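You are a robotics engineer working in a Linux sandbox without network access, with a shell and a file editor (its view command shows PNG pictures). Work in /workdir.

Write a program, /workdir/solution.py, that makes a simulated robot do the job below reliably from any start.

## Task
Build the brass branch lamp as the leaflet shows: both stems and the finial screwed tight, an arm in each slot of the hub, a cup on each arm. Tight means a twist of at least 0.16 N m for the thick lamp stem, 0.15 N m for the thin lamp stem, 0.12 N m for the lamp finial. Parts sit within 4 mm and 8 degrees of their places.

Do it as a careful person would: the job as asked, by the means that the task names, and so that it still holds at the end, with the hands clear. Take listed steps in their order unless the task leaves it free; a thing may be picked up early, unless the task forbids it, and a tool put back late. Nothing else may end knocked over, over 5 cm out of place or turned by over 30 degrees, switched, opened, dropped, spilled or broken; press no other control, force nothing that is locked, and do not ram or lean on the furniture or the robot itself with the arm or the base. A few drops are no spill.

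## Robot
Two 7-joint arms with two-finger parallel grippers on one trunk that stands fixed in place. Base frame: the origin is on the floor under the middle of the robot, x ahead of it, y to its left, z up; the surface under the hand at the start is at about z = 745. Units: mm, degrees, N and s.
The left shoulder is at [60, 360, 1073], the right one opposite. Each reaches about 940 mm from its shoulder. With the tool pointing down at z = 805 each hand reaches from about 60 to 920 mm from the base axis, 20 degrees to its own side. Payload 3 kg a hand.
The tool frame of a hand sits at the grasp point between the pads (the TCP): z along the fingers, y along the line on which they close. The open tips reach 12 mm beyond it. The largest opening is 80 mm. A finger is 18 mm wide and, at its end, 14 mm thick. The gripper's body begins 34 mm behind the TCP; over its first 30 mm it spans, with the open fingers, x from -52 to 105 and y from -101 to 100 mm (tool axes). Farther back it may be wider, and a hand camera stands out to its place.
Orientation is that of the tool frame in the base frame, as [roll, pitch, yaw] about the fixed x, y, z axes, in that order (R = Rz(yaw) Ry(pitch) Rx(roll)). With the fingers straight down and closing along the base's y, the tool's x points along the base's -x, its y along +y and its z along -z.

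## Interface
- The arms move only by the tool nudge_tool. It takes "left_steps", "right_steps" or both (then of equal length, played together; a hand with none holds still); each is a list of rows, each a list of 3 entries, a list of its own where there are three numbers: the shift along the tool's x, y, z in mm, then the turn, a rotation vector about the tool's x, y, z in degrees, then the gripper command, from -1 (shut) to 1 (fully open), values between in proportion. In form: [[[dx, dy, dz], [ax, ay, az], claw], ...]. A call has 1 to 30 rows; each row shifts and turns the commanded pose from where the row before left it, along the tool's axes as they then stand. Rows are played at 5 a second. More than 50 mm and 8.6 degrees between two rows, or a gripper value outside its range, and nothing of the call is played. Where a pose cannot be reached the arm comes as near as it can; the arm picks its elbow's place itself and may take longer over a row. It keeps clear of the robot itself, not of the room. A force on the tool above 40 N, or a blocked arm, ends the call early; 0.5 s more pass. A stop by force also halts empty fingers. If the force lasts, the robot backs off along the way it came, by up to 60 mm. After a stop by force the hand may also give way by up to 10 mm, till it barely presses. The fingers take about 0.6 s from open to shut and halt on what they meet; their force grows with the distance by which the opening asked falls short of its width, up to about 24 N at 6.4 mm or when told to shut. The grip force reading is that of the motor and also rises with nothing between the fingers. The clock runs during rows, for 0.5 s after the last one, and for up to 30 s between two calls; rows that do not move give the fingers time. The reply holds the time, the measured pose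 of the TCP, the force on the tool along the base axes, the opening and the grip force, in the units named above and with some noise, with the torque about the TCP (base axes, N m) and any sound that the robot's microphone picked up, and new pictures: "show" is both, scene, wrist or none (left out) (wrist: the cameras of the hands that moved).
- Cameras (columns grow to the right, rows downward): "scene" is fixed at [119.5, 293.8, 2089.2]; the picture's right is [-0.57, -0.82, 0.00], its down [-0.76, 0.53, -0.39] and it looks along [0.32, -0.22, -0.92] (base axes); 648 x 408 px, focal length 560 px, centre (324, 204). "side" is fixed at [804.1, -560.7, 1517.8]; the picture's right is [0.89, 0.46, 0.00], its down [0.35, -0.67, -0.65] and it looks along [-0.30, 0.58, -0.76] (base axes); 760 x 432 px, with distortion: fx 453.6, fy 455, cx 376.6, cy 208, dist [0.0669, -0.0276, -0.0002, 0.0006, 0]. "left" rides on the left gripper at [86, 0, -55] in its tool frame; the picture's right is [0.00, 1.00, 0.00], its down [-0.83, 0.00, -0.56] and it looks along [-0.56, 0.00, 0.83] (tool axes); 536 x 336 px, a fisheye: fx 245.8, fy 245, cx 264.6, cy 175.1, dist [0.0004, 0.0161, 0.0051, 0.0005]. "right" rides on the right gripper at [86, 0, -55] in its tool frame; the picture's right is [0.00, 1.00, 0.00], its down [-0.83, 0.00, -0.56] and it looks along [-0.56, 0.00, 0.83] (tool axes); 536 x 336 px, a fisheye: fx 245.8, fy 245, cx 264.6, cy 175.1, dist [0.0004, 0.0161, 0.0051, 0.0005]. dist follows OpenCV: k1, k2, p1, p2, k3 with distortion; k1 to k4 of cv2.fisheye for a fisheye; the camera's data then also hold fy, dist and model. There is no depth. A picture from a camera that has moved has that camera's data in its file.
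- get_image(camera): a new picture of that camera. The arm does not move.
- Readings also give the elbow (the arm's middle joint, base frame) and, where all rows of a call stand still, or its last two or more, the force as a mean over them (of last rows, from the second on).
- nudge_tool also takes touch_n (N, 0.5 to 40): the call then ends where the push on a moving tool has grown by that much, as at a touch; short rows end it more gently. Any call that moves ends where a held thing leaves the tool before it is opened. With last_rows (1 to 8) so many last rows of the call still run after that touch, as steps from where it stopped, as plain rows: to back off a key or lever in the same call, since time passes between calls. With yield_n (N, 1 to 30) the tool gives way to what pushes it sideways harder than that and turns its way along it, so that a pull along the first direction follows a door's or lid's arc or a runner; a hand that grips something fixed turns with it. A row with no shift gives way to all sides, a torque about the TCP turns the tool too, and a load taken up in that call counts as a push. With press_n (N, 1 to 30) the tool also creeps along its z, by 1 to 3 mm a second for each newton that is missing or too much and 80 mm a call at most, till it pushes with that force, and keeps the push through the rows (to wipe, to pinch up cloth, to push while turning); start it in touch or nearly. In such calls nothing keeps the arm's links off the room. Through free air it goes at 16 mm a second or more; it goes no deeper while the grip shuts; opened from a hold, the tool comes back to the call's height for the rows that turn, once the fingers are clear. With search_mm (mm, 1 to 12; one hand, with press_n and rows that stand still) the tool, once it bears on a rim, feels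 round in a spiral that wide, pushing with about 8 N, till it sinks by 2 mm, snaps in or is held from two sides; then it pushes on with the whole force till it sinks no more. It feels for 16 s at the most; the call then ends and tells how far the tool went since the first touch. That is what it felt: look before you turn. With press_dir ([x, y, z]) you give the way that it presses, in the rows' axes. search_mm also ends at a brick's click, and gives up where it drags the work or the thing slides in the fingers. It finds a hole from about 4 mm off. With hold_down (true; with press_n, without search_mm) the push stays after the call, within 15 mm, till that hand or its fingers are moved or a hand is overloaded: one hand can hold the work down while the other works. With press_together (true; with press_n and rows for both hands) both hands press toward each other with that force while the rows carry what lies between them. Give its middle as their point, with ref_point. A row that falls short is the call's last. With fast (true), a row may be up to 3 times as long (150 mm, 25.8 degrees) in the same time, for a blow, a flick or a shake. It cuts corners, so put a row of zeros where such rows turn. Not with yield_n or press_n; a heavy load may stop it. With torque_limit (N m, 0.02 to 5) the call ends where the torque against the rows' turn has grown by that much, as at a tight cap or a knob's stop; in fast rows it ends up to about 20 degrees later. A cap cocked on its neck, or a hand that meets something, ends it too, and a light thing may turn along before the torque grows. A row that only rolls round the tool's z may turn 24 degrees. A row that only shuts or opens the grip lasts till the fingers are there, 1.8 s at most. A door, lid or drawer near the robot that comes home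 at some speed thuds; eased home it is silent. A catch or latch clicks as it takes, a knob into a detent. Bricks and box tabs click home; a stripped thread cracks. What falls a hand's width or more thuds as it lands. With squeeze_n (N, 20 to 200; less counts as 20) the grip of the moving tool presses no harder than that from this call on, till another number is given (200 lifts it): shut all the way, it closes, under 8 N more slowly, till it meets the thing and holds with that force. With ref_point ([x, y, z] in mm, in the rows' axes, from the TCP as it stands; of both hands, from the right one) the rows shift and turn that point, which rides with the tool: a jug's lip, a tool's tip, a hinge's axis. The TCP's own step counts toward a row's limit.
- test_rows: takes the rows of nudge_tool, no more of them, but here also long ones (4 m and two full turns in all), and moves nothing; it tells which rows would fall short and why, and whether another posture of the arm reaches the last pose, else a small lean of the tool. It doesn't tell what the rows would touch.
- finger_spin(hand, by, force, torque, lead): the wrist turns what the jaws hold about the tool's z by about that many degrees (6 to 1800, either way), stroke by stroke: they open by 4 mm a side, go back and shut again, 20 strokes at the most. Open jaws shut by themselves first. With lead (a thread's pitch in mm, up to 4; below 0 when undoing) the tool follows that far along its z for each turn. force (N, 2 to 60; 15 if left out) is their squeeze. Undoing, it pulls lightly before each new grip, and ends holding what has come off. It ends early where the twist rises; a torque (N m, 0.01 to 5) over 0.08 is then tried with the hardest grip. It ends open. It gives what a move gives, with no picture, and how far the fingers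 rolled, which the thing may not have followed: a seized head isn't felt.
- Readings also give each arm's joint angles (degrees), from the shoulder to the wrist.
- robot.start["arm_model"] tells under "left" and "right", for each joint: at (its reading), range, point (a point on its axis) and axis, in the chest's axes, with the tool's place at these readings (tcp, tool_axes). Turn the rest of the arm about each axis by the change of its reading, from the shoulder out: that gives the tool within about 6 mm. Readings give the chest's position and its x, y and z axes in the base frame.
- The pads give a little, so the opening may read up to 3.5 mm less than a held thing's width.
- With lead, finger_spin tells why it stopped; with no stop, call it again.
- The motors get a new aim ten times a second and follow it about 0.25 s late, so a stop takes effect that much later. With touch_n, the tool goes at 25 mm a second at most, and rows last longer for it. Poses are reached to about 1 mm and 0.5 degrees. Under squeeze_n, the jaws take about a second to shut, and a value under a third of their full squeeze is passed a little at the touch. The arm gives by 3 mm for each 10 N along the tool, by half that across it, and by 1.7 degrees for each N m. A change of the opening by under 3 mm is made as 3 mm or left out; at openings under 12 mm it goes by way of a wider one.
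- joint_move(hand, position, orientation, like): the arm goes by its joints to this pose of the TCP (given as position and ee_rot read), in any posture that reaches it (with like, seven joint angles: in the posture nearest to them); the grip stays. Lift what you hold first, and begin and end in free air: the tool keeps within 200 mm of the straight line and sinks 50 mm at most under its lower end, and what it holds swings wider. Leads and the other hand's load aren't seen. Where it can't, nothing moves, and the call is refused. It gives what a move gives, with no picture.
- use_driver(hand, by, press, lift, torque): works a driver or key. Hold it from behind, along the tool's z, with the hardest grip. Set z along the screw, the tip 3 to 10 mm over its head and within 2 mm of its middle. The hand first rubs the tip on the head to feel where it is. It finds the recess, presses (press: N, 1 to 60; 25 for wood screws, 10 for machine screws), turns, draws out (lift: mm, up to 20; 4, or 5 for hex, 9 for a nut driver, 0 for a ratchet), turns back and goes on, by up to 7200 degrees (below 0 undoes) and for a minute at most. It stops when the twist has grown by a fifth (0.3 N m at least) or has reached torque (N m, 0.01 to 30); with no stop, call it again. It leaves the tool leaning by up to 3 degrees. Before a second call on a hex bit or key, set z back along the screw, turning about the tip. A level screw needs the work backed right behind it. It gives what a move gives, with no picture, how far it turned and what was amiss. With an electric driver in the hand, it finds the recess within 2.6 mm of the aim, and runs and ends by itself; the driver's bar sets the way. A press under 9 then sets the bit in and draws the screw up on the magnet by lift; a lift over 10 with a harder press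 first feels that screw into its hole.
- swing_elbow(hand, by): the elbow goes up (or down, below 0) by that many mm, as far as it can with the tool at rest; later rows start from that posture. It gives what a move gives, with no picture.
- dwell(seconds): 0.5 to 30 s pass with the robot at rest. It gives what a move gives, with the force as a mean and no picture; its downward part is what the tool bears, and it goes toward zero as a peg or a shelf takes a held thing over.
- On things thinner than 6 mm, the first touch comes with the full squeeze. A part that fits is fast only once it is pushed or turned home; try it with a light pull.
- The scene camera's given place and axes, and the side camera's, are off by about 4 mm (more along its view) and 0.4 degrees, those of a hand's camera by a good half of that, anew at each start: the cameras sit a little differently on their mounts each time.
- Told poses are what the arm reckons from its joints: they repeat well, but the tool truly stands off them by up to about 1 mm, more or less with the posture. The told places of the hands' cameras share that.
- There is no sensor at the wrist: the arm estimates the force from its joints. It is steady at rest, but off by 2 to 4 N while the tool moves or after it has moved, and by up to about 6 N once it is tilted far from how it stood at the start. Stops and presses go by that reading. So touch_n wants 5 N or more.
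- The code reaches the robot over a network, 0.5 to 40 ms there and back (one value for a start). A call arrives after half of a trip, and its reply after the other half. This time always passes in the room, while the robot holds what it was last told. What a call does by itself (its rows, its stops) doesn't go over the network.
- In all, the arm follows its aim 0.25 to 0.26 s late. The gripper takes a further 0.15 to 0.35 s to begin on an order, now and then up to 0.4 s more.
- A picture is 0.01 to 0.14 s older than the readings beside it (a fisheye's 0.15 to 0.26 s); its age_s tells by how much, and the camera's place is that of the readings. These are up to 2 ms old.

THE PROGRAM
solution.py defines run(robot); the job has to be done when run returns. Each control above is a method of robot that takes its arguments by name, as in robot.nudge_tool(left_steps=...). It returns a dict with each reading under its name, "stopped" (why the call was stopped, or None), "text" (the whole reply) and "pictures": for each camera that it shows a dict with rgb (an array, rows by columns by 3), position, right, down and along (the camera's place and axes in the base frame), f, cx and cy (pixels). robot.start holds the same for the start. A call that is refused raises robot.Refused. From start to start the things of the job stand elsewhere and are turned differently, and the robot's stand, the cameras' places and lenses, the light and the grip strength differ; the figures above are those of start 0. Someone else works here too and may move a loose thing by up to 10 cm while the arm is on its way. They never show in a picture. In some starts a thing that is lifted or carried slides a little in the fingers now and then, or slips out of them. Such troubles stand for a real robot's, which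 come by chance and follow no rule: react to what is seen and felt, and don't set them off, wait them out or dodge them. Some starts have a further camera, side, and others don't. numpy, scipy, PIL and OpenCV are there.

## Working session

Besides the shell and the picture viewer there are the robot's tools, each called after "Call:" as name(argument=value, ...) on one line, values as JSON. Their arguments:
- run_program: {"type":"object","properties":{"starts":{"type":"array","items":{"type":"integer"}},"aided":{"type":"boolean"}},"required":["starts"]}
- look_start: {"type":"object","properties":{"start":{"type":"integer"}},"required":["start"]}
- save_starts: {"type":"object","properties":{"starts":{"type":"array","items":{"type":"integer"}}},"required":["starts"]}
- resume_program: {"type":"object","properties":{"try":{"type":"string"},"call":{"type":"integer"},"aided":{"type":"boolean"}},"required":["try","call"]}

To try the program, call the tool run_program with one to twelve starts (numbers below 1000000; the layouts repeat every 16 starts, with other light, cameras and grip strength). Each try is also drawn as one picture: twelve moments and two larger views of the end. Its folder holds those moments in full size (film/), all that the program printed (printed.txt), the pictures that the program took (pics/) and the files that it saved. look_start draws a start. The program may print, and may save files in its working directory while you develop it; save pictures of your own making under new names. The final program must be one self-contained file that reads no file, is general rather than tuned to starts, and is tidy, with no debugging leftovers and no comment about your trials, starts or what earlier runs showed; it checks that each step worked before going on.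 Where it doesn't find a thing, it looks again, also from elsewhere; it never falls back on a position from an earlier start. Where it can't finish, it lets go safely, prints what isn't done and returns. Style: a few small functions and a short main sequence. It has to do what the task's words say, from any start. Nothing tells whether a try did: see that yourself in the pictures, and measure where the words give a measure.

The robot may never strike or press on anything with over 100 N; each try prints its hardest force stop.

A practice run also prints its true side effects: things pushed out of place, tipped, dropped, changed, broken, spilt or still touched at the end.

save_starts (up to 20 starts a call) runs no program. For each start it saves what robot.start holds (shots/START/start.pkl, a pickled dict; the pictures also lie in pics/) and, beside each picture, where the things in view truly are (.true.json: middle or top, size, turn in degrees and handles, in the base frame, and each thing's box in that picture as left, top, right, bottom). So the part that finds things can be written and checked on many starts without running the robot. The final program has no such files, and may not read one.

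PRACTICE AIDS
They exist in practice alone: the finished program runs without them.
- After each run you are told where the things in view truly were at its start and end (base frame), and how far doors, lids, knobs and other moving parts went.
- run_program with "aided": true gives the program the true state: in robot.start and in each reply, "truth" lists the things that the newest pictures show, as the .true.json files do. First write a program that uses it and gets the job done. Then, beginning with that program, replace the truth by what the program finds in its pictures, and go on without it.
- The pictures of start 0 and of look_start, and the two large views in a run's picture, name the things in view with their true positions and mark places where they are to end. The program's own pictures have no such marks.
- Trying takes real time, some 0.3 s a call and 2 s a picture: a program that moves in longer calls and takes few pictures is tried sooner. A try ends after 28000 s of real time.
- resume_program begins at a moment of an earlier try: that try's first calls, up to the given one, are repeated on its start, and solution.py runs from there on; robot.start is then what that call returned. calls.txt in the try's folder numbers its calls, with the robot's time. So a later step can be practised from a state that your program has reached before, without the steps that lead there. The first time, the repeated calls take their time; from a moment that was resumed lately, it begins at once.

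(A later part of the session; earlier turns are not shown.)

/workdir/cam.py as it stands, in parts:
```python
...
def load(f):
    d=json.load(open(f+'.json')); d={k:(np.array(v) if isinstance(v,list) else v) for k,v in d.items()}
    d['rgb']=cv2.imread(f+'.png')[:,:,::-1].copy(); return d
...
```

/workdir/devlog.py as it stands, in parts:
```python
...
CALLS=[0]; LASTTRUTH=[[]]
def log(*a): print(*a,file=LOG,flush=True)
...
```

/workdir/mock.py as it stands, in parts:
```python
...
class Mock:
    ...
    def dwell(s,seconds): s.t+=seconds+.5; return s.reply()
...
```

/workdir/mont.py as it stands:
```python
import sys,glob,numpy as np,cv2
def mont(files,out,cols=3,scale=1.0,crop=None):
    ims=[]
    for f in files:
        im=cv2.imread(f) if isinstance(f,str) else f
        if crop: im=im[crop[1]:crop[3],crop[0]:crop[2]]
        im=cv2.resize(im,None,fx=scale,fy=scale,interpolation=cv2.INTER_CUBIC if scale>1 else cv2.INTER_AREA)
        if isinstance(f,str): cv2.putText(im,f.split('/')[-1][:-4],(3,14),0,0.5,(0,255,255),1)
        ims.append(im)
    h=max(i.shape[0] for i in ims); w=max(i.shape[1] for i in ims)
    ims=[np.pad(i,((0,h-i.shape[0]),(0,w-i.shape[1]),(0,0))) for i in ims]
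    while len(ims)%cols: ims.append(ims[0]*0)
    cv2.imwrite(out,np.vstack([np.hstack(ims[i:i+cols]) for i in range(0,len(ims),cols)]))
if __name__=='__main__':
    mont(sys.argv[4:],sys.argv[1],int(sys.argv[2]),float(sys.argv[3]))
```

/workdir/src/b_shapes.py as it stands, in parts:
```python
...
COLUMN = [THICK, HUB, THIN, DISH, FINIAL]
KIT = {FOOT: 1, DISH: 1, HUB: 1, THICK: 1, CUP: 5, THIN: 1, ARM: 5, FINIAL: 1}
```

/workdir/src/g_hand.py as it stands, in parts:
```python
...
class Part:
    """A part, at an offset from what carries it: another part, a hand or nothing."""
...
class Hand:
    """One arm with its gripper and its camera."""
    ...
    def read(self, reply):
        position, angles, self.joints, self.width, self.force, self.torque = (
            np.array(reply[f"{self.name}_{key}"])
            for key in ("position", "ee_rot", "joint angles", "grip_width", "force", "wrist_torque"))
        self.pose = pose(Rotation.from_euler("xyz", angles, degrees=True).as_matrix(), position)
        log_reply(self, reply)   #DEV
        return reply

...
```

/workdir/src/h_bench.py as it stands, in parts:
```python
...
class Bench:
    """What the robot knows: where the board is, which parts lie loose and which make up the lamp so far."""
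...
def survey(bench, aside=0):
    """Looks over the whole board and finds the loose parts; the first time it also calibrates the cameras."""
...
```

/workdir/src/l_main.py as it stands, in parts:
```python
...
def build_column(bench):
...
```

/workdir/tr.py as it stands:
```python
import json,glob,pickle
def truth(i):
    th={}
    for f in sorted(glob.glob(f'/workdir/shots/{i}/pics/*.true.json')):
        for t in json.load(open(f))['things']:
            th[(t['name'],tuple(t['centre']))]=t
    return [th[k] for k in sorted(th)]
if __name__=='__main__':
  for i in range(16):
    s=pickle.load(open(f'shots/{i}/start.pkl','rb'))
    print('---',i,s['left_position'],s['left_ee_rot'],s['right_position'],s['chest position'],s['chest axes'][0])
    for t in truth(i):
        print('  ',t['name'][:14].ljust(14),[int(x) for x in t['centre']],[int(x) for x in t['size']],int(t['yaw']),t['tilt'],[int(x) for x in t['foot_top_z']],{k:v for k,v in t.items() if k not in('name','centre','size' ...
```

```bash
cd /workdir && cat src/j_carry.py src/k_fit.py src/l_main.py
```

```text
# ---------------------------------------------------------------- taking and passing parts

IN_HAND = [2, 0.6, 2, 2, 4, 1.5]   # the doubt about a held part, along and about the tool's axes


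def close_on(hand, part, hold):
    """Shuts the fingers on a part; tells whether they hold it as meant."""
    hand.grip(0)
    log("  width", hand.width, "nominal", part.shape.widths[hold])  #DEV
    return abs(hand.width - part.shape.widths[hold]) < 2.5 + 0.05 * hand.width


def take(hand, part, hold, ideal):
    """Records a part in the hand, squared by the pads; ideal is where the tool would be for an exact grasp."""
    off = inverse(ideal) @ hand.pose
    grasp = part.shape.grasps[hold] @ shift(off[0, 3], 0, off[2, 3]) @ turn(Y, rotation_vector(off)[1])
    part.put(hand.pose @ inverse(grasp), hand)
    hand.part, hand.hold = part, hold


def check_hold(hand, views):
    """Measures how the part sits in the fingers."""
    part = hand.part
    if hand.empty:
        raise Trouble(f"the {part.shape.name} has slipped out")
    result = locate(part.shape, part.pose, views, IN_HAND, hand.pose)
    change = inverse(hand.pose) @ result.pose @ inverse(part.pose) @ hand.pose  #DEV
    log("  hold", part.shape.name, "support %.2f" % result.support, result.merit, "change", change[:3, 3], rotation_vector(change))  #DEV
    if result.support > 0.45:
        part.put(result.pose, hand)
    tru(part)  #DEV


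def let_go(hand):
    hand.grip(hand.width + 2 * PLAY)
    hand.part = None
    hand.move(hand.aim @ BACK[2])


def pick(bench, shape, least):
    """Picks up the loose part of this shape that is easiest to seat; returns the hand."""
    choice = best_pick(bench, bench.hands, [part for part in bench.loose if part.shape is shape], least)
    hand, part = choice.hand, choice.part
    log("pick", shape.name, hand.name, "hold", choice.hold, "cost %.1f" % choice.cost, brief(part.pose))  #DEV
    park(bench, hand.other)
    for _ in range(3):
        travel(bench, hand, choice.tool @ BACK[2], choice.joints)
        result = locate(shape, part.pose, [hand.look()], FLAT)
        log("  see support %.2f" % result.support, "moved", gap(result.pose, part.pose))  #DEV
        if result.support < 0.55:
            raise Trouble(f"the {shape.name} is not where it was")
        part.put(result.pose)
        tru(part)  #DEV
        choice = best_pick(bench, [hand], [part], least, choice)
        if np.all(np.less(gap(hand.pose, choice.tool @ BACK[2]), (20, 20))):
            break
    width = shape.widths[choice.hold]
    hand.opening = min(width + 2 * PLAY, 80)
    hand.move(choice.tool @ BACK[1], 12)
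    low = bench.tip_height(choice.tool[None], np.array([width]))[0] < 1.5
    short = hand.feel(choice.tool @ shift(z=1.5 * low), 3)
    log("  short %.1f" % short, "low", low)  #DEV
    if short > 4.5 or not close_on(hand, part, choice.hold):
        raise Trouble(f"the {shape.name} was not gripped")
    bench.loose.remove(part)
    take(hand, part, choice.hold, part.pose @ choice.turn @ shape.grasps[choice.hold])
    hand.move(shift(z=45) @ hand.aim, 15)
    check_hold(hand, [hand.look()])
    return hand


def meeting(bench, giver, least):
    """The best way for the other hand to take a part over: its grasp, and both hands' poses and joint angles."""
    taker, shape, places = giver.other, giver.part.shape, meeting_places(bench)
    after = crowding(shape, giver.grasp, giver.width) + least[taker]
    first, giving = bench.rate(giver, (places @ giver.grasp)[:, None] @ BACK[[2, 0]], giver.width, giver.part)
    first += giver.effort(giving[:, 1])
    places, first, giving = (column[np.argsort(first)[:40]] for column in (places, first, giving[:, 1]))
    options = []
    for index in np.argsort(after, None)[:6]:
        turned, hold = np.unravel_index(index, after.shape)
        grasp = shape.turns[turned] @ shape.grasps[hold]
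        second, taking = bench.rate(taker, (places @ grasp)[:, None] @ BACK[[0, 2]], shape.widths[hold], giver.part)
        cost = first + second + after[turned, hold] + taker.effort(taking[:, 1])
        options += [(cost[i], hold, grasp, places[i], giving[i], taking[i]) for i in np.flatnonzero(np.isfinite(cost))]
    for cost, hold, grasp, place, giving, taking in sorted(options, key=lambda option: option[0]):
        arms = ball_room(taker.chain.links(taking), giver.balls(giving)).min()
        if min(arms, ball_room(giver.chain.links(giving[None]), taker.balls(taking[0]))[0]) > 10:
            log("handover", giver.name, "to hold", hold, "cost %.1f" % cost, brief(place))  #DEV
            return hold, grasp, place, giving, taking[1]


def hand_over(bench, giver, hold, grasp, place, giving, taking):
    taker, part = giver.other, giver.part
    park(bench, taker)
    travel(bench, giver, place @ giver.grasp, giving)
    travel(bench, taker, part.pose @ grasp @ BACK[2], taking)
    check_hold(giver, [giver.look(), taker.look()])
    if np.isinf(crowding(part.shape, giver.grasp, giver.width)[:, hold].min()):
        raise Trouble(f"the {part.shape.name} has slid in the fingers")
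    taker.opening = min(part.shape.widths[hold] + 2 * PLAY, 80)
    taker.move(part.pose @ grasp @ shift(z=-45), 8)
    if taker.feel(part.pose @ grasp) > 3 or not close_on(taker, part, hold):
        raise Trouble(f"the {part.shape.name} was not handed over")
    take(taker, part, hold, part.pose @ grasp)
    let_go(giver)
    check_hold(taker, [giver.look(), taker.look()])


def put_down(bench, hand, taker=None):
    """Sets the held part down in a free spot of the board; with a taker, in one where that hand can pick it up."""
    part, shape = hand.part, hand.part.shape
    spots = np.array([(x, y) for x in range(-110, 111, 22) for y in range(-350, 351, 25)]) + bench.board
    free = cKDTree(bench.obstacles(part)[:, :2]).query(spots)[0] - norm(shape.cloud - shape.middle).max()
    spots = spots[np.argsort(norm(spots - (400, 0 if taker else hand.pose[1, 3])) - 20 * np.minimum(free, 25))[:16]]
    rests = [shift(*-apply(rest, shape.middle)[:2], -apply(rest, shape.cloud)[:, 2].min()) @ rest for rest in shape.rests]
    places = (shift(*spots.T, BOARD)[:, None, None] @ yaws(45)[:, None] @ np.array(rests)).reshape(-1, 4, 4)
    places = places[((places @ hand.grasp)[:, 2, 2] < -0.6) & (bench.tip_height(places @ hand.grasp, np.full(len(places), hand.width)) > -3)]
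    tools = places @ hand.grasp
    cost, joints = bench.rate(hand, np.stack([tools @ BACK[2], tools, shift(z=40) @ tools], 1), hand.width, part)
    if taker:
        cost += np.minimum(bench.rate(taker, (places @ shape.grasps[0])[:, None] @ BACK, shape.widths[0], part)[0], 50)
    if np.isinf(cost.min(initial=np.inf)):
        raise Trouble(f"there is no place for the {shape.name}")
    best = np.argmin(cost + 3 * tools[:, 2, 2])
    log("put down", brief(places[best]), cost[best])  #DEV
    park(bench, hand.other)
    travel(bench, hand, shift(z=40) @ tools[best], joints[best, 2])
    hand.feel(shift(z=-2) @ tools[best], 3)
    part.put(places[best])
    bench.loose.append(part)
    let_go(hand)


def fetch(bench, shape, goal):
    """Gets a part into a hand, and into a grasp, that can seat it at the goal."""
    direct, least = prospects(bench, shape, goal)
    log("fetch", shape.name, brief(goal), "direct", [cost[shape.seating] for cost in direct.values()])  #DEV
    for _ in range(6):
        hand = next((hand for hand in bench.hands if hand.part), None) or pick(bench, shape, least)
        if hand.part.shape is not shape:
            put_down(bench, hand)
            continue
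        now = np.inf
        if shape.seating[hand.hold] and hand.grasp[2, 2] < (-0.98 if shape.thread else 0):
            now = seating_ways(bench, hand, shape, goal, hand.grasp[None], hand.width)[0][0]
        passed = (passes(bench, shape)[hand][hand.hold] + least[hand.other]).min()
        relayed = RELAY + min(cost.min() for cost in direct.values()) + (0 if shape.seating[hand.hold] and shape is not ARM else 30)
        if now <= min(passed, relayed) + 2 and np.isfinite(now):
            return hand
        way = passed < relayed and meeting(bench, hand, least)
        if way:
            hand_over(bench, hand, *way)
        else:
            put_down(bench, hand, min(direct, key=lambda other: direct[other].min()))
    raise Trouble(f"no hand can seat the {shape.name}")


# ---------------------------------------------------------------- looking at the lamp

def fit_lamp(bench, views, doubt, pivot):
    """Where these views show the lamp as a whole."""
    foot = bench.lamp[0]
    outline = Outline([apply(inverse(foot.pose) @ part.pose, piece) for part in bench.lamp for piece in part.shape.pieces])
    result = locate(outline, foot.pose, views, doubt, pivot)
    log("  lamp", views[0].hand.name, "support %.2f" % result.support, result.merit, "moved", (result.pose - foot.pose)[:3, 3], "to", result.pose[:2, 3])  #DEV
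    if result.support < 0.4:
        raise Trouble("the lamp is not where it was")
    return result.pose


def find_lamp(bench, views):
    """Corrects where the lamp stands."""
    bench.lamp[0].put(fit_lamp(bench, views, [4, 4, 0.01, 0.01, 0.01, 0.01], bench.lamp[0].pose))


def aligned(bench, view):
    """A view, corrected by the lamp in it: the two arms reckon their places a little differently."""
    view.told = bench.lamp[0].pose @ inverse(fit_lamp(bench, [view], [2, 2, 1, 0.15, 0.15, 0.15], view.frame)) @ view.told
    return view


def find_slots(hub, views):
    """Corrects how the hub is turned."""
    fits = [fit(SLOTS, hub.pose @ turn(Z, yaw), views, [0.3, 0.3, 0.05, 0.01, 0.01, 6], hub.pose) for yaw in range(-30, 31, 12)]
    best = max(fits, key=lambda result: result.merit)
    log("  slots", [(round(f.support, 2), round(rotation_vector(inverse(hub.pose) @ f.pose)[2], 1)) for f in fits])  #DEV
    hub.put(hub.pose @ turn(Z, rotation_vector(inverse(hub.pose) @ best.pose)[2]), hub.carrier)
    tru(hub)  #DEV


def is_seated(part, goal, views):
    """Measures a part on the lamp and tells whether it sits where it belongs."""
    doubt = [0.7, 1, 2, 1, 2, 2] if part.shape is ARM else [0.3, 0.3, 3, 1.5, 1.5, 8]
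    result = locate(part.shape, part.pose, views, doubt, goal @ shift(*part.shape.tip))
    off = inverse(goal) @ result.pose
    log("  seated?", part.shape.name, "support %.2f" % result.support, result.merit, off[:3, 3], rotation_vector(off))  #DEV
    seated = result.support > 0.4 and abs(off[2, 3]) < 3 and off[2, 2] > 0.993
    part.put(goal if seated and part.shape is not ARM else result.pose, part.carrier)
    tru(part)  #DEV
    return seated


def look_at_lamp(bench):
    """Looks at the lamp from both sides."""
    views = []
    for hand, heading in zip(bench.hands, (-60, 60)):
        eye = apply(bench.lamp[0].pose @ turn(Z, heading), (-165, 0, 255))
        views += peek_from(bench, hand, eye, heading, 42)
    find_lamp(bench, views)
    return views


def watch(bench, hand, way):
    """Brings the other hand to where its camera sees from the side what this one seats; returns that view in a list."""
    watcher, tip = hand.other, apply(way[1] @ hand.part.offset, hand.part.shape.tip)
    if watcher.width < 75:
        watcher.grip(80)
    tools = sights(tip, range(0, 360, 15), (10, 20, 30), (160, 190, 220, 260), (-5, 10, 24))
    tools = tools[tools[:, 2, 2] < -0.62]
    rays = (tools @ MOUNT)[:, :3, 3] - tip
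    distances, rays = norm(rays), rays / norm(rays)[:, None]
    beams = as_balls(tip + rays[:, None] * np.arange(15, 150, 9)[:, None])
    clear = ball_room(beams, np.vstack([hand_balls(way[1], hand.width), *(as_balls(part.cloud[::2]) for part in bench.lamp)]))
    costs = distances / 60 + 4 * rays[:, 2] + 5 * (rays @ way[1, :3, 0]) ** 2 + np.clip(12 - clear, 0, None) / 2
    body = np.vstack([as_balls(apply(tool, BODY_SKIN[::7]), 22) for tool in way])
    return peek(bench, watcher, tools, costs, np.vstack([body, hand.balls() + [0, 0, 0, 15]]))


# ---------------------------------------------------------------- seating parts

PITCH = 1.5


def height_over(part, goal):
    return apply(part.pose - goal, part.shape.tip)[2]


def lower(hand, goal, height, radius, force):
    """Lowers the held part to a height over its goal; where it catches, it is moved round in a circle."""
    target = shift(z=height) @ goal @ hand.grasp
    if hand.feel(target, 2, force) > 1.2 and radius:
        angles, above = np.radians(np.arange(0, 541, 60)), max(height_over(hand.part, goal) - height - 1.5, 0)
        hand.play(shift(radius * np.cos(angles), radius * np.sin(angles), above) @ target)
        hand.feel(target, 2, force)
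    log("  lowered to %.1f of %.1f" % (height_over(hand.part, goal), height))  #DEV


def insert(hand, goal, side_view, radius):
    """Aims the held part and brings it down on its carrier; tells whether it has gone in."""
    part, shape = hand.part, hand.part.shape
    hand.move(shift(z=shape.entry + HOVER) @ goal @ hand.grasp, 15)
    check_hold(hand, side_view())
    hand.aim = between(hand.aim, hand.pose, 0.5)
    hand.play([shift(z=shape.entry + 2) @ goal @ hand.grasp])
    lower(hand, goal, max(shape.entry - 6, shape.thread - 0.5), radius, 6)
    check_hold(hand, side_view())
    log("  tip off", apply(inverse(goal) @ part.pose, shape.tip) - shape.tip, "entry", shape.entry)  #DEV
    if height_over(part, goal) > shape.entry - (1.2 if shape.thread else 3):
        return False
    if not shape.thread:
        lower(hand, goal, -0.5, 0.8, 10)
    return True


def screw(bench, hand, part):
    """Screws down a part that stands on its stud between the open fingers, till the twist is more than it needs."""
    park(bench, hand.other)
    heading = np.degrees(np.arctan2(hand.pose[1, 1], hand.pose[0, 1])) - 90
    hand.move(pose(position=(*part.pose[:2, 3], hand.pose[2, 3])) @ turn(Z, heading) @ DOWN)
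    turned = 0
    for _ in range(4):
        reply = hand.read(hand.robot.finger_spin(hand=hand.name, by=1080, force=15, torque=1.5 * part.shape.twist, lead=PITCH))
        hand.aim, hand.opening = hand.pose, float(hand.width)
        turned += abs(reply["fingers rolled"])
        if "rose to the torque" in reply["text"]:
            log("  turned", turned)  #DEV
            return
        if "hold nothing" in reply["text"]:
            break
    raise Trouble(f"the {part.shape.name} does not get tight")


def seat(bench, hand, carrier, offset):
    """Seats the held part on its carrier, under the eye of the other hand, and lets go of it."""
    part, shape = hand.part, hand.part.shape
    _, goals, ways, joints = seating_ways(bench, hand, shape, carrier.pose @ offset, hand.grasp[None], hand.width)
    offset = inverse(carrier.pose) @ goals[0]
    log("seat", shape.name, hand.name, brief(goals[0]))  #DEV
    park(bench, hand.other)
    travel(bench, hand, ways[0, 0], joints[0])
    views = [hand.look()]
    find_lamp(bench, views)
    check_hold(hand, views)
    side = [aligned(bench, view) for view in watch(bench, hand, ways[0])]
    check_hold(hand, views + side)
    if carrier.shape is ARM:
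        is_seated(carrier, carrier.pose, views + side)
    goal = carrier.pose @ offset

    def side_view():
        return [aligned(bench, hand.other.look()) if side else hand.look()]

    for radius in (0.8, 1.5, 2.2):
        if insert(hand, goal, side_view, radius):
            break
    else:
        raise Trouble(f"the {shape.name} does not go in")
    hand.grip(hand.width + 2 * PLAY)
    hand.part = None
    part.put(goal, carrier)
    if shape.thread:
        screw(bench, hand, part)
    hand.move(hand.aim @ BACK[2])
    views = [hand.look()]
    if shape.thread:
        find_lamp(bench, views)
    if not is_seated(part, part.pose, views + (side_view() if side and not shape.thread else [])):
        bench.loose.append(part)
        raise Trouble(f"the {shape.name} does not sit right")
    bench.lamp.append(part)


# ---------------------------------------------------------------- the job

def recover(bench):
    """After trouble: frees the hands and looks round again."""
    for hand in bench.hands:
        if hand.part and hand.empty:
            hand.part = None
        if not hand.part and hand.opening < 1:
            hand.grip(hand.width + 2 * PLAY)
        balls = np.vstack([bench.obstacles(hand.part), hand.other.balls()])
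        if hand.pose[2, 3] < BOARD + 50 or hand_room(hand.pose[None], hand.width, balls)[0] < 25:
            hand.feel(shift(z=45) @ hand.aim if hand.part else hand.aim @ BACK[2], 10, 12)
    survey(bench)


def mount(bench, shape, carrier, offset):
    """Mounts a part at an offset from its carrier, in a few attempts; tells whether it sits there."""
    for attempt in range(5):
        try:
            if attempt:
                recover(bench)
            seat(bench, fetch(bench, shape, carrier.pose @ offset), carrier, offset)
            return True
        except Trouble as trouble:
            print(f"{shape.name}: {trouble}")
            log("TROUBLE", trouble)  #DEV
    return False


def draw_near(bench, hand):
    """Slides the lamp by its thick stem toward the robot, if its far side would be out of reach."""
    foot, stem = bench.lamp[:2]
    moves = np.array([(-x, y, 0) for x in range(0, 46, 15) for y in (-20, 0, 20) if np.hypot(x, y) < 48])
    others = cKDTree(np.vstack([part.cloud for part in bench.loose] + [BLOCKS[:, :3] + (*bench.board, 0)])[:, :2])
    ends = foot.pose[:2, 3] + moves[:, :2]
    room = others.query(ends)[0]
    move = moves[np.argmin(np.maximum(ends[:, 0], 650) + norm(moves) / 20 - np.minimum(room, 110) / 3 + 99 * (room < 74))]
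    log("draw near", move)  #DEV
    if move[0]:
        hand.feel(hand.aim @ inverse(BACK[2]), 10)
        hand.grip(0)
        hand.move(shift(*move) @ hand.aim, 5)
        foot.put(shift(*move) @ foot.pose)
        let_go(hand)
        find_lamp(bench, [hand.look()])


def best_hub_turn(bench, stem):
    """The hub's offset from the thick stem at which the hands reach its slots most easily."""
    hubs = shift(z=HUB.seat) @ turn(Z, np.arange(0, 72, 6))
    tools = (stem.pose @ hubs)[:, None, None] @ IN_SLOTS[:, None] @ ARM.grasps[1:3]
    awkward = np.min([hand.chain.reach((shift(z=up) @ tools).reshape(-1, 4, 4))[1] for hand in bench.hands for up in [30]], 0)
    cost = np.minimum(awkward.reshape(tools.shape[:3]).min(2), 20).sum(1)
    log("hub turn", cost)  #DEV
    return hubs[np.argmin(cost + np.roll(cost, 1) + np.roll(cost, -1))]


def build_column(bench):
    for shape in COLUMN:
        carrier = bench.lamp[-1]
        offset = best_hub_turn(bench, carrier) if shape is HUB else shift(z=shape.seat)
        if not mount(bench, shape, carrier, offset):
            raise Trouble(f"the {shape.name} is not mounted")
        if shape is THICK:
            draw_near(bench, min(bench.hands, key=lambda hand: gap(hand.pose, carrier.pose)[0]))
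        checkpoint(bench)  #DEV


def vacant(bench, shape, places):
    return [(carrier, offset) for carrier, offset in places
            if not any(gap(part.pose, carrier.pose @ offset)[0] < 25 for part in bench.mounted(shape))]


def build_branches(bench):
    hub = bench.mounted(HUB)[0]
    find_slots(hub, look_at_lamp(bench))
    for carrier, offset in vacant(bench, ARM, sorted(product([hub], IN_SLOTS), key=lambda slot: -(hub.pose @ slot[1])[0, 3])):
        mount(bench, ARM, carrier, offset)
        checkpoint(bench)  #DEV
    for carrier, offset in vacant(bench, CUP, [(arm, PIN @ shift(z=CUP.seat)) for arm in sorted(bench.mounted(ARM), key=lambda arm: -arm.pose[1, 3])]):
        mount(bench, CUP, carrier, offset)
        checkpoint(bench)  #DEV


def run(robot):
    warnings.simplefilter("ignore")
    bench = Bench(robot)
    try:
        survey(bench)
        build_column(bench)
        build_branches(bench)
    except Trouble as trouble:
        print("Not done:", trouble)
    for hand in bench.hands:
        park(bench, hand)
    print("mounted", len(bench.lamp))
```

```bash
cd /workdir && cat devlog.py x_wrap.py x_first.py build.py lg.sh mock.py allmock.sh; ls runs/018_start3 | head -30
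```

```text
np.set_printoptions(precision=1,suppress=True,linewidth=190)
import sys; LOG=sys.stdout if globals().get('LOGNAME')=='/dev/stdout' else open(globals().get('LOGNAME','log.txt'),'w')
CALLS=[0]; LASTTRUTH=[[]]
def log(*a): print(*a,file=LOG,flush=True)
def brief(T):
    return '%s yaw %.1f tilt %.1f'%(np.round(T[:3,3],1),np.degrees(np.arctan2(T[1,0],T[0,0])),np.degrees(np.arccos(np.clip(T[2,2],-1,1))))
def log_reply(h,r):
    if r is h.robot.start: return
    CALLS[0]+=1
    if r.get('truth'): LASTTRUTH[0]=r['truth']
    extra=[l for l in r['text'].split('\n') if not l.startswith(('left_','right_','chest','t:','stopped')) and 'joints allow' not in l and 'picture' not in l and not l.startswith('truth')]
    log('    #%d %s t%.1f'%(CALLS[0],h.name[0],r['t']),h.pose[:3,3],r[h.name+'_ee_rot'],'F',h.force,'M',r[h.name+'_wrist_torque'],'w',h.width,r[h.name+'_grasp_force'],'q',h.joints.round().astype(int),'PIC' if r.get('pictures') else '',(r['stopped'] or '')[:70],' | '.join(extra)[:300])
NPIC=[0]
def log_picture(h,p):
    CALLS[0]+=1; NPIC[0]+=1
    if p is None: return
    d=inverse(h.pose@MOUNT)@pose(np.transpose([p[x] for x in ("right","down","along")]),p["position"])
    log('    #%d %s PIC %d'%(CALLS[0],h.name[0],NPIC[0]),d[:3,3],np.round(10*rotation_vector(d)))
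def tru(part,tag=''):
    c=apply(part.pose,part.shape.middle); k=part.shape.name.split()[0]
    ts=[t for t in LASTTRUTH[0] if k in t['name'].replace('lamp ','').split()]
    t=min(ts,key=lambda t:norm(np.array(t['centre'])-c)) if ts else None
    log('  ',tag,part.shape.name,brief(part.pose),*(('| middle-truth',c-t['centre'],'true yaw',t['yaw'],'tilt',t['tilt']) if t else ()))
def log_bench(b):
    log('board',b.board)
    for p in b.lamp+b.loose: tru(p,'survey')
def checkpoint(b):
    import pickle
    names={id(p):i for i,p in enumerate(b.lamp)}
    st=dict(board=b.board,cams=[h.camera_error for h in b.hands],open=[h.opening for h in b.hands],loose=[(p.shape.name,p.pose) for p in b.loose],lamp=[(p.shape.name,p.offset,names.get(id(p.carrier))) for p in b.lamp],model=b.hands[0].robot.start['arm_model'])
    log('CHECKPOINT call',CALLS[0],'lamp',len(b.lamp))
    if globals().get('LOGNAME') is None: pickle.dump(st,open('state%d.pkl'%CALLS[0],'wb'))
_run=run
class Spy:
    def __init__(s,r): s.r=r; s.start=r.start; s.Refused=r.Refused
    def __getattr__(s,k):
        f=getattr(s.r,k)
        def g(**a):
            r=f(**a)
            if r.get('truth'):
                LASTTRUTH[0]=r['truth']
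            return r
        return g
def run(robot):
    try: _run(Spy(robot))
    except BaseException as e:
        import traceback; log(traceback.format_exc()); print('ENDED',repr(e)[:200])
def recover(bench):
    raise SystemExit('stop at first trouble')
"""python3 build.py dev|final [extra.py]  -> solution.py"""
import glob,sys,re
mode=sys.argv[1]
files=sorted(glob.glob('/workdir/src/*.py'))
if mode=='final':
    text=''.join(l for f in files for l in open(f) if '#DEV' not in l)
else:
    text=open(files[0]).read()+open('/workdir/devlog.py').read()+''.join(open(f).read() for f in files[1:])
    for f in sys.argv[2:]+['/workdir/x_wrap.py']: text+='\n'+open(f).read()
compile(text,'solution.py','exec')
open('/workdir/solution.py','w').write(text); print(len(text.split('\n')),'lines')
# lg.sh run from-pattern [lines] : compact log view
sed -n "/$2/,\$p" runs/$1/log.txt | grep -v "PIC" | sed -e 's/stops so far: [0-9]*, the hardest at [0-9]* N//' -e 's/ M \[[^]]*\]//' -e 's/np.float64//g' -e 's/\([0-9]\.[0-9][0-9]\)[0-9]\{3,\}/\1/g' -e 's/stopped in row \([0-9]*\) ([a-z]* hand): the force on the tool changed.*/TOUCH\1/' -e 's/  */ /g' -e 's/\[ /[/g' -e 's/, / /g' | { if [ -z "$Q" ]; then sed 's/ q \[[^]]*\]//'; else cat; fi; } | { if [ -n "$S" ]; then grep -v "^ #\|travel"; else cat; fi; } | head -${3:-100} | cut -c1-${W:-200}
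"""kinematic mock: vision replaced by truth + noise"""
import sys,os
os.environ['LOGNAME_']=os.environ.get('MLOG','/workdir/v/mock.log')
import dev
from dev import *
dev.time=type('T',(),{'sleep':staticmethod(lambda s:None),'time':staticmethod(time.time)})
rng=np.random.default_rng(0)
SH={s.name:s for s in KIT}
class TP:
    def __init__(s,shape,T): s.shape=shape; s.T=T; s.by={}; s.fixed=False
def layout(n):
    res=pickle.load(open('/workdir/v/res.pkl','rb')); n%=16
    tr=truth(n); bd=[(671,79),(671,79),(671,129),(571,79),(571,79),(571,79),(621,29),(671,79),(621,29),(671,-21),(571,29),(671,29),(571,129),(621,129),(571,79),(621,29)][n]
    if n in res: parts=[TP(SH[k],T) for k,T in res[n][1]]
    else:
        parts=[TP(FOOT,shift(bd[0]+20,bd[1],BOARD))]
        ref=[(k,T) for r in res.values() for k,T in r[1]]
        for t in tr:
            ks=[s for s in KIT if s.name.split()[0] in t['name'].replace('lamp ','').split() and s is not FOOT]
            if not ks: continue
            sh=ks[0]
            if t['tilt']<5 and sh is not ARM: T=turn(Z,t['yaw'])
            elif sh is ARM: T=turn(Z,t['yaw'])@(ARM.rests[0] if t['tilt']<5 else ARM.rests[1] if t['tilt']<20 else ARM.rests[2+len(parts)%2])
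            else: T=turn(Z,t['yaw'])@sh.rests[1]
            c=apply(T,sh.middle); T=shift(*(np.array(t['centre'])-c))@T
            if not(sh is ARM and t['tilt']<5): T=shift(z=BOARD-apply(T,sh.cloud)[:,2].min())@T
            parts.append(TP(sh,T))
    return np.array(bd,float),parts
class Mock:
    class Refused(Exception): pass
    def __init__(s,n):
        s.start=pickle.load(open(f'/workdir/shots/{n%16}/start.pkl','rb')); s.board,s.parts=layout(n)
        s.ch={k:Chain(s.start,k) for k in('left','right')}; s.q={k:c.at.copy() for k,c in s.ch.items()}
        s.aim={k:s.T(k) for k in s.ch}; s.w={k:80. for k in s.ch}; s.t=0; s.hits=[]; s.n=0; s.pics=0; s.hook=None
    def T(s,k): return s.ch[k].forward(s.q[k][None])[0][0]
    def reply(s,stopped=None,**x):
        r=dict(t=s.t,stopped=stopped,text='',pictures={}); s.n+=1
        for k in s.ch:
            T=s.T(k); r.update({k+'_position':T[:3,3].tolist(),k+'_ee_rot':Rotation.from_matrix(T[:3,:3]).as_euler('xyz',degrees=True).round(2).tolist(),k+'_joint angles':s.q[k].tolist(),k+'_grip_width':s.w[k],k+'_force':[0,0,0],k+'_wrist_torque':[0,0,0],k+'_grasp_force':0})
        r.update(x)
        if s.hook: s.hook(s)
        return r
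    def track(s,k,G):
        c=s.ch[k]; q=s.q[k]
        for i in range(4):
            T,p,a=(x[0] for x in c.forward(q[None])); e=np.r_[(G-T)[:3,3]/300,np.radians(rotation_vector(G@inverse(T)))]
            J=np.hstack([np.cross(a,T[:3,3]-p)/300,a]).T
            q=q+np.degrees(J.T@np.linalg.solve(J@J.T+1e-4*np.eye(6),e))
            rg=np.array(s.start['arm_model'][k]['range']); q=np.clip(q,rg[:,0],rg[:,1])
        s.setq(k,q)
    def setq(s,k,q):
        s.q[k]=q; T=s.T(k)
        for p in s.parts:
            if k in p.by and not p.fixed: p.T=T@p.by[k]
            elif k in p.by and p.shape is THICK:
                d=(T@p.by[k]-p.T)[:3,3]*[1,1,0]
                if norm(d)>3:
                    for o in s.parts:
                        if o.fixed or o.shape is FOOT: o.T=shift(*d)@o.T
        o='left' if k=='right' else 'right'
        things=[(p.shape.name,as_balls(apply(p.T,p.shape.cloud[::2]))) for p in s.parts if k not in p.by and norm(p.T[:3,3]-T[:3,3])<380]
        things+=[('fixed',np.vstack([BLOCKS,LEAFLET])+[*s.board,BOARD,0]),('other',np.vstack([s.ch[o].links(s.q[o][None])[0][:-1],hand_balls(s.T(o),s.w[o])[::2]]))]
        allb=np.vstack([b for _,b in things]); L=s.ch[k].links(q[None])
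        if hand_room(T[None],s.w[k],allb,0)[0]<-0.8 or ball_room(L,allb[::3])[0]<0:
            for n,b in things:
                r=min(hand_room(T[None],s.w[k],b,0)[0],ball_room(L,b)[0])
                if r<-0.8 and not(n=='dish' and r>-1.5): s.hits.append((s.n+1,k[0],n,round(float(r),1)))
        z=apply(T,np.vstack([BODY_CORNERS,finger_points(s.w[k],FINGER_CORNERS)]))[:,2].min()
        if z<TABLE-2: s.hits.append((s.n+1,k[0],'floor',round(z-BOARD,1)))
    def claw(s,k,w):
        T=s.T(k)
        for p in s.parts:
            if k in p.by and w>s.w[k]:
                del p.by[k]
        if w<s.w[k]:
            for p in s.parts:
                l=apply(inverse(T)@p.T,p.shape.cloud[norm(p.shape.cloud[:,:2])<(9.5 if p.shape is DISH and s.w[k]<50 else 999)]); l=l[(abs(l[:,0])<9)&(l[:,2]<12)&(l[:,2]>-7)&(abs(l[:,1])<s.w[k]/2+1)]
                if len(l)>2 and np.ptp(l[:,1])>w: w=np.ptp(l[:,1]); p.by[k]=inverse(T)@p.T
        s.w[k]=w
    def nudge_tool(s,left_steps=None,right_steps=None,fast=False,touch_n=None,**x):
        k='left' if left_steps else 'right'; rows=left_steps or right_steps; assert 0<len(rows)<=30
        for d,a,g in rows:
            roll=abs(a[0])+abs(a[1])<.01
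            assert norm(d)<=(150 if fast else 50) and norm(a)<=(25.8 if fast else 24 if roll else 8.6) and -1<=g<=1,(d,a,g)
            w=(g+1)*40
            if abs(w-s.w[k])>.1 and not(w<s.w[k] and any(k in p.by for p in s.parts)): s.claw(k,w); s.t+=.6*(norm(d)==0)
            s.aim[k]=s.aim[k]@shift(*d)@turn(np.array(a,float)); s.t+=max(.2,norm(d)/25 if touch_n else 0)
            if norm(d)+norm(a)>0: s.track(k,s.aim[k])
        s.t+=.5; g=gap(s.T(k),s.aim[k])
        if g[0]>2 or g[1]>2: s.hits.append((s.n+1,k[0],'short',np.round(g,1)))
        r=s.reply()
        return r
    def joint_move(s,hand,position,orientation,like):
        G=pose(Rotation.from_euler('xyz',orientation,degrees=True).as_matrix(),position); q0=s.q[hand]; q=np.array(like)
        g=gap(s.ch[hand].forward(q[None])[0][0],G); assert g[0]<60 and g[1]<30,g
        q=s.ch[hand].solve(G[None],q)[0][0]
        s.t+=.7+max(abs(q-q0).max()/42,norm(G[:3,3]-s.T(hand)[:3,3])/250)
        for qq in np.linspace(q0,q,3+int(abs(q-q0).max()/6))[1:]: s.setq(hand,qq)
        s.track(hand,G); s.aim[hand]=G
        return s.reply()
    def get_image(s,camera): s.t+=.3; s.pics+=1; return s.reply(pictures={camera:None})
    def finger_spin(s,hand,**k):
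        s.t+=120; T=s.T(hand); p=min(s.parts,key=lambda p:norm(apply(p.T,p.shape.grasps[0][:3,3])-T[:3,3])); p.fixed=True
        d=shift(z=-p.shape.thread+.5); p.T=d@p.T; s.aim[hand]=d@T; s.track(hand,s.aim[hand]); return s.reply(text='twist rose to the torque',**{'fingers rolled':1100})
    def dwell(s,seconds): s.t+=seconds+.5; return s.reply()
def patch(m):
    dev.View=lambda p,h,*a:type('V',(),dict(told=np.eye(4),frame=np.eye(4),hand=h))(); dev.find_board=lambda v:m.board; dev.landmarks=lambda b:[]; dev.calibrate=lambda *a:np.zeros((3,6)); dev.Brass=lambda *a:None
    def mounted(p): return p.fixed or p.T[2,3]>800
    dev.search=lambda brass,views,shape,count,*a:[p.T for p in m.parts if p.shape is shape and not p.by and not mounted(p)][:count]
    def fit(shape,guess,views,doubt,pivot=None,*a,**k):
        if shape is SLOTS: return Fit(guess,.9,50-gap(guess,[p for p in m.parts if p.shape is HUB][0].T)[1]%72)
        sh=shape if isinstance(shape,Shape) else FOOT
        p=min((p for p in m.parts if p.shape is sh),key=lambda p:norm(apply(p.T-guess,sh.middle)))
        if norm(apply(p.T-guess,sh.middle))>15: return Fit(guess,.1,0)
        T=p.T
        if sh is FOOT: T=pose(guess[:3,:3],T[:3,3])
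        elif sh is not ARM:
            d=inverse(T)@guess; T=T@turn(Z,np.degrees(np.arctan2(d[1,0],d[0,0])))
        return Fit(T,.9,50)
    dev.fit=dev.locate=fit
if __name__=='__main__':
    for n in map(int,sys.argv[1:]):
        m=Mock(n); patch(m); dev.CALLS[0]=0; dev.log('=========== start',n); t=time.time()
        print('--- start',n,m.board); dev.run(m)
        hits={}
        for h in m.hits: hits[h[:3]]=h[3] if h[2]=='short' else min(hits.get(h[:3],0),h[3])
        print('   sim %.0f s, calls %d, pics %d, real %.0f s'%(m.t,m.n,m.pics,time.time()-t),hits)
export OMP_NUM_THREADS=1 OPENBLAS_NUM_THREADS=1
(MLOG=v/m1.log python3 mock.py 0 1 2 3 4 5 6 7 > v/o1.txt 2>&1 &  MLOG=v/m2.log python3 mock.py 8 9 10 11 12 13 14 15 > v/o2.txt 2>&1; wait); cat v/o1.txt v/o2.txt | uniq -c | cut -c1-330
calls.txt
film
film.png
log.txt
pics
printed.txt
solution.py
state136.pkl
state157.pkl
state71.pkl
state90.pkl
```

```bash
cd /workdir && cat dev.py && ls runs/018_start11 runs/018_start13 | grep state && tail -3 runs/018_start3/calls.txt | cut -c1-200; sed -n 155,159p runs/018_start3/calls.txt | cut -c1-200; grep CHECKPOINT runs/018_start*/log.txt
```

```text
import glob,json,pickle,sys,os
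def source(last='z'):
    return ''.join(open(f).read() for f in sorted(glob.glob('/workdir/src/*.py')) if os.path.basename(f)[0]<=last)
exec(compile(source(os.environ.get('LAST','z')),'<src>','exec'))
LOGNAME=os.environ.get('LOGNAME_','/dev/stdout'); exec(open('/workdir/devlog.py').read())
from tr import truth
from mont import mont
np.set_printoptions(precision=2,suppress=True,linewidth=170)
class Cam:
    def __init__(s,e=None): s.camera_error=np.eye(4) if e is None else changed(np.array(e))
def loadview(f,cam,w=80):
    d=json.load(open(f+'.json')); d['rgb']=cv2.imread(f+'.png')[:,:,::-1].copy()
    T=pose(np.transpose([d[k] for k in ("right","down","along")]),d["position"])@inverse(MOUNT)
    v=View(d,cam,np.vstack([as_balls(apply(T,finger_points(w)),3),as_balls(apply(T,BODY_SKIN),8)])); v.name=f
    return v
def draw(v,items,s=3,roi=None,reach=3):
    im=cv2.resize((255*(np.clip(v.layers[...,2::-1],0,255)/255)**.7*(0.6+0.4*v.open[...,None])).astype('uint8'),None,fx=s,fy=s,interpolation=cv2.INTER_CUBIC)
    for sh,T in items:
        if not measure(v,sh,T,reach)[0].size: continue
        px,n,e,w=measure.last
        for p,nn,ee,ww in zip(px,n,e,w):
            cv2.circle(im,tuple(np.rint((p+.5)*s-.5).astype(int)),1 if s>2 else 0,(255,255,0) if ww>0 and abs(ee)<1.3 else (0,0,255),-1)
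    if roi is not None:
        c=np.rint(v.project(np.array(roi[0],float))*s).astype(int); h=roi[1]
        im=np.pad(im,((1000,1000),(1000,1000),(0,0)))[c[1]+1000-h:c[1]+1000+h,c[0]+1000-h:c[0]+1000+h]
    return im
def dataset(s):
    cams={'left':Cam(),'right':Cam()}
    vs={n:[loadview(f[:-4],cams[n]) for f in sorted(glob.glob(f'runs/010_start{s}/pics/0*_{n}.png'))[1:9]] for n in cams}
    b=[float(x) for x in open(f'runs/010_start{s}/printed.txt').readline().split()[-2:]]
    return cams,vs,np.array(b)
def tmatch(s,k,c):
    k=k.split()[0]
    ts=[t for t in truth(s%16) if k in t['name'].replace('lamp ','').split()]
    if not ts: return None
    return min(ts,key=lambda t:norm(np.array(t['centre'])-c))
state114.pkl
state131.pkl
state64.pkl
state81.pkl
state134.pkl
state150.pkl
state70.pkl
state87.pkl
164 320.2 s nudge_tool
165 320.5 s get_image
166 321.8 s joint_move
155 307.8 s nudge_tool
156 308.9 s nudge_tool
157 309.2 s get_image
158 311.9 s joint_move
159 314.2 s joint_move
runs/018_start11/log.txt:CHECKPOINT call 64 lamp 2
runs/018_start11/log.txt:CHECKPOINT call 81 lamp 3
runs/018_start11/log.txt:CHECKPOINT call 114 lamp 4
runs/018_start11/log.txt:CHECKPOINT call 131 lamp 5
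runs/018_start13/log.txt:CHECKPOINT call 70 lamp 2
runs/018_start13/log.txt:CHECKPOINT call 87 lamp 3
runs/018_start13/log.txt:CHECKPOINT call 134 lamp 4
runs/018_start13/log.txt:CHECKPOINT call 150 lamp 5
runs/018_start3/log.txt:CHECKPOINT call 71 lamp 2
runs/018_start3/log.txt:CHECKPOINT call 90 lamp 3
runs/018_start3/log.txt:CHECKPOINT call 136 lamp 4
runs/018_start3/log.txt:CHECKPOINT call 157 lamp 5
```

```bash
cd /workdir && cat > mkresume.py <<'EOF'
"""python3 mkresume.py run:call ...  -> x_resume.py"""
import sys,pickle,base64
states=[]
for a in sys.argv[1:]:
    r,c=a.split(':'); st=pickle.load(open(f'runs/{r}/state{c}.pkl','rb'))
    st['t']=[float(l.split()[1]) for l in open(f'runs/{r}/calls.txt') if l.split()[0]==c][0]; st['call']=int(c)
    s0=pickle.load(open('shots/0/start.pkl','rb'))
    states.append(st)
open('x_resume.py','w').write('''
import pickle,base64
STATES=pickle.loads(base64.b64decode(%r))
def run(robot):
    warnings.simplefilter("ignore")
    r=robot.dwell(seconds=0.5); st=min(STATES,key=lambda s:abs(s['t']+0.8-r['t']))
    CALLS[0]=st['call']+1; log('RESUME',st['call'],st['t'],r['t'])
    robot.start=dict(r,arm_model=st['model'])
    bench=Bench.__new__(Bench); bench.hands=left,right=Hand(robot,'left'),Hand(robot,'right'); left.other,right.other=right,left
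    SH={s.name:s for s in KIT}
    bench.board=st['board']; bench.loose=[Part(SH[n],T) for n,T in st['loose']]; bench.lamp=[]
    for n,T,c in st['lamp']: bench.lamp.append(Part(SH[n],T,None if c is None else bench.lamp[c]))
    for h,c,o in zip(bench.hands,st['cams'],st['open']): h.camera_error=c; h.opening=o
    finish(bench)
'''%base64.b64encode(pickle.dumps(states)).decode())
EOF
python3 - <<'EOF'
import re
p='/workdir/src/l_main.py'; s=open(p).read()
s=s.replace('''    for shape in COLUMN:
        carrier = bench.lamp[-1]''','''    for shape in COLUMN[len(bench.lamp) - 1:]:
        carrier = bench.lamp[-1]''')
s=s.replace('''def run(robot):
    warnings.simplefilter("ignore")
    bench = Bench(robot)
    try:
        survey(bench)
        build_column(bench)''','''def run(robot):
    warnings.simplefilter("ignore")
    bench = Bench(robot)
    survey(bench)
    finish(bench)


def finish(bench):
    try:
        build_column(bench)''')
open(p,'w').write(s)
EOF
python3 mkresume.py 018_start3:157 018_start11:131 018_start13:150 && python3 build.py dev x_resume.py x_first.py
(bash allmock.sh > v/allmock.txt 2>&1 &)
```

```text
1502 lines
```

Call:
resume_program(try="018_start11", call=131, aided=true)

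```text
start 11: the program ran to its end; ended at 324 s after 48 calls; force stops 0; side effects: samai finial is still touched; picture: runs/022_start11/film.png
truly, at the start (base frame, mm): slotted lamp hub middle [718.0, -152.0, 764.0], turned -67.0 degrees; lamp arm middle [513.0, 274.0, 756.0], turned 84.0 degrees; lamp arm middle [540.0, 214.0, 767.0], turned -133.0 degrees; lamp arm middle [518.0, 143.0, 756.0], turned -4.0 degrees; lamp arm middle [716.0, 227.0, 776.0], turned -90.0 degrees; lamp arm middle [771.0, 227.0, 776.0], turned -90.0 degrees; wick cup middle [523.0, -169.0, 766.0], turned 80.0 degrees; wick cup middle [654.0, -304.0, 766.0], turned -161.0 degrees; wick cup middle [762.0, -234.0, 766.0], turned -127.0 degrees; wick cup middle [567.0, -323.0, 766.0], turned 65.0 degrees; wick cup middle [752.0, -315.0, 766.0], turned 125.0 degrees; top dish middle [596.0, 366.0, 765.0], turned -111.0 degrees; thick lamp stem middle [571.0, -101.0, 798.0], turned -90.0 degrees; thin lamp stem middle [631.0, -161.0, 800.0], turned -90.0 degrees; lamp finial middle [612.0, -92.0, 765.0], turned 39.0 degrees; lamp foot middle [691.0, 29.0, 773.0], turned -90.0 degrees
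truly, at the end (base frame, mm): slotted lamp hub middle [647.0, 26.0, 856.0], turned -168.0 degrees; lamp arm middle [513.0, 274.0, 756.0], turned 84.0 degrees; lamp arm middle [540.0, 214.0, 767.0], turned -133.0 degrees; lamp arm middle [517.0, 143.0, 756.0], turned -4.0 degrees; lamp arm middle [716.0, 227.0, 776.0], turned -90.0 degrees; lamp arm middle [771.0, 227.0, 776.0], turned -90.0 degrees; wick cup middle [523.0, -169.0, 766.0], turned 80.0 degrees; wick cup middle [654.0, -304.0, 766.0], turned -161.0 degrees; wick cup middle [762.0, -234.0, 766.0], turned -127.0 degrees; wick cup middle [567.0, -323.0, 766.0], turned 65.0 degrees; wick cup middle [752.0, -315.0, 766.0], turned 125.0 degrees; top dish middle [647.0, 26.0, 941.0], turned -174.0 degrees; thick lamp stem middle [647.0, 26.0, 830.0], turned -25.0 degrees; thin lamp stem middle [647.0, 26.0, 914.0], turned -26.0 degrees; lamp finial middle [647.0, 26.0, 983.0], turned -28.0 degrees; lamp foot middle [647.0, 26.0, 773.0], turned -141.0 degrees
finial: the finial does not go in
ENDED SystemExit('stop at first trouble')
```

```bash
cd /workdir; ls runs | tail -3; cat v/allmock.txt
```

```text
020_start5
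021_start3
022_start11
      1 --- start 0 [671.  79.]
      5 arm: no part can be taken
      1 mounted 14
      1    sim 982 s, calls 499, pics 166, real 34 s {}
      1 --- start 1 [671.  79.]
     10 arm: no part can be taken
      1 mounted 12
      1    sim 1015 s, calls 539, pics 184, real 35 s {}
      1 --- start 2 [671. 129.]
     10 arm: no part can be taken
      1 mounted 12
      1    sim 1038 s, calls 546, pics 184, real 34 s {}
      1 --- start 3 [571.  79.]
      1 mounted 16
      1    sim 1038 s, calls 527, pics 167, real 37 s {}
      1 --- start 4 [571.  79.]
     10 arm: no part can be taken
      1 mounted 12
      1    sim 1025 s, calls 556, pics 187, real 33 s {}
      1 --- start 5 [571.  79.]
      1 mounted 16
      1    sim 1007 s, calls 497, pics 159, real 39 s {}
      1 --- start 6 [621.  29.]
     10 arm: the left hand finds no clear route
      1 mounted 12
      1    sim 1091 s, calls 565, pics 181, real 36 s {}
      1 --- start 7 [671.  79.]
      5 thick stem: no part can be taken
      1 Not done: the thick stem is not mounted
      1 mounted 1
      1    sim 107 s, calls 99, pics 44, real 3 s {}
      1 --- start 8 [621.  29.]
      1 mounted 16
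      1    sim 997 s, calls 487, pics 155, real 35 s {}
      1 --- start 9 [671. -21.]
      5 cup: no part can be taken
      1 mounted 15
      1    sim 1025 s, calls 528, pics 176, real 38 s {}
      1 --- start 10 [571.  29.]
      5 arm: no part can be taken
      1 mounted 14
      1    sim 1029 s, calls 545, pics 179, real 37 s {}
      1 --- start 11 [671.  29.]
      1 mounted 16
      1    sim 1015 s, calls 506, pics 164, real 35 s {}
      1 --- start 12 [571. 129.]
     10 arm: the right hand finds no clear route
     15 cup: the right hand finds no clear route
      1 mounted 9
      1    sim 775 s, calls 311, pics 97, real 46 s {}
      1 --- start 13 [621. 129.]
      1 mounted 16
      1    sim 1035 s, calls 518, pics 165, real 37 s {}
      1 --- start 14 [571.  79.]
      1 mounted 16
      1    sim 1107 s, calls 566, pics 175, real 45 s {}
      1 --- start 15 [621.  29.]
      1 mounted 16
      1    sim 992 s, calls 497, pics 159, real 39 s {}
```

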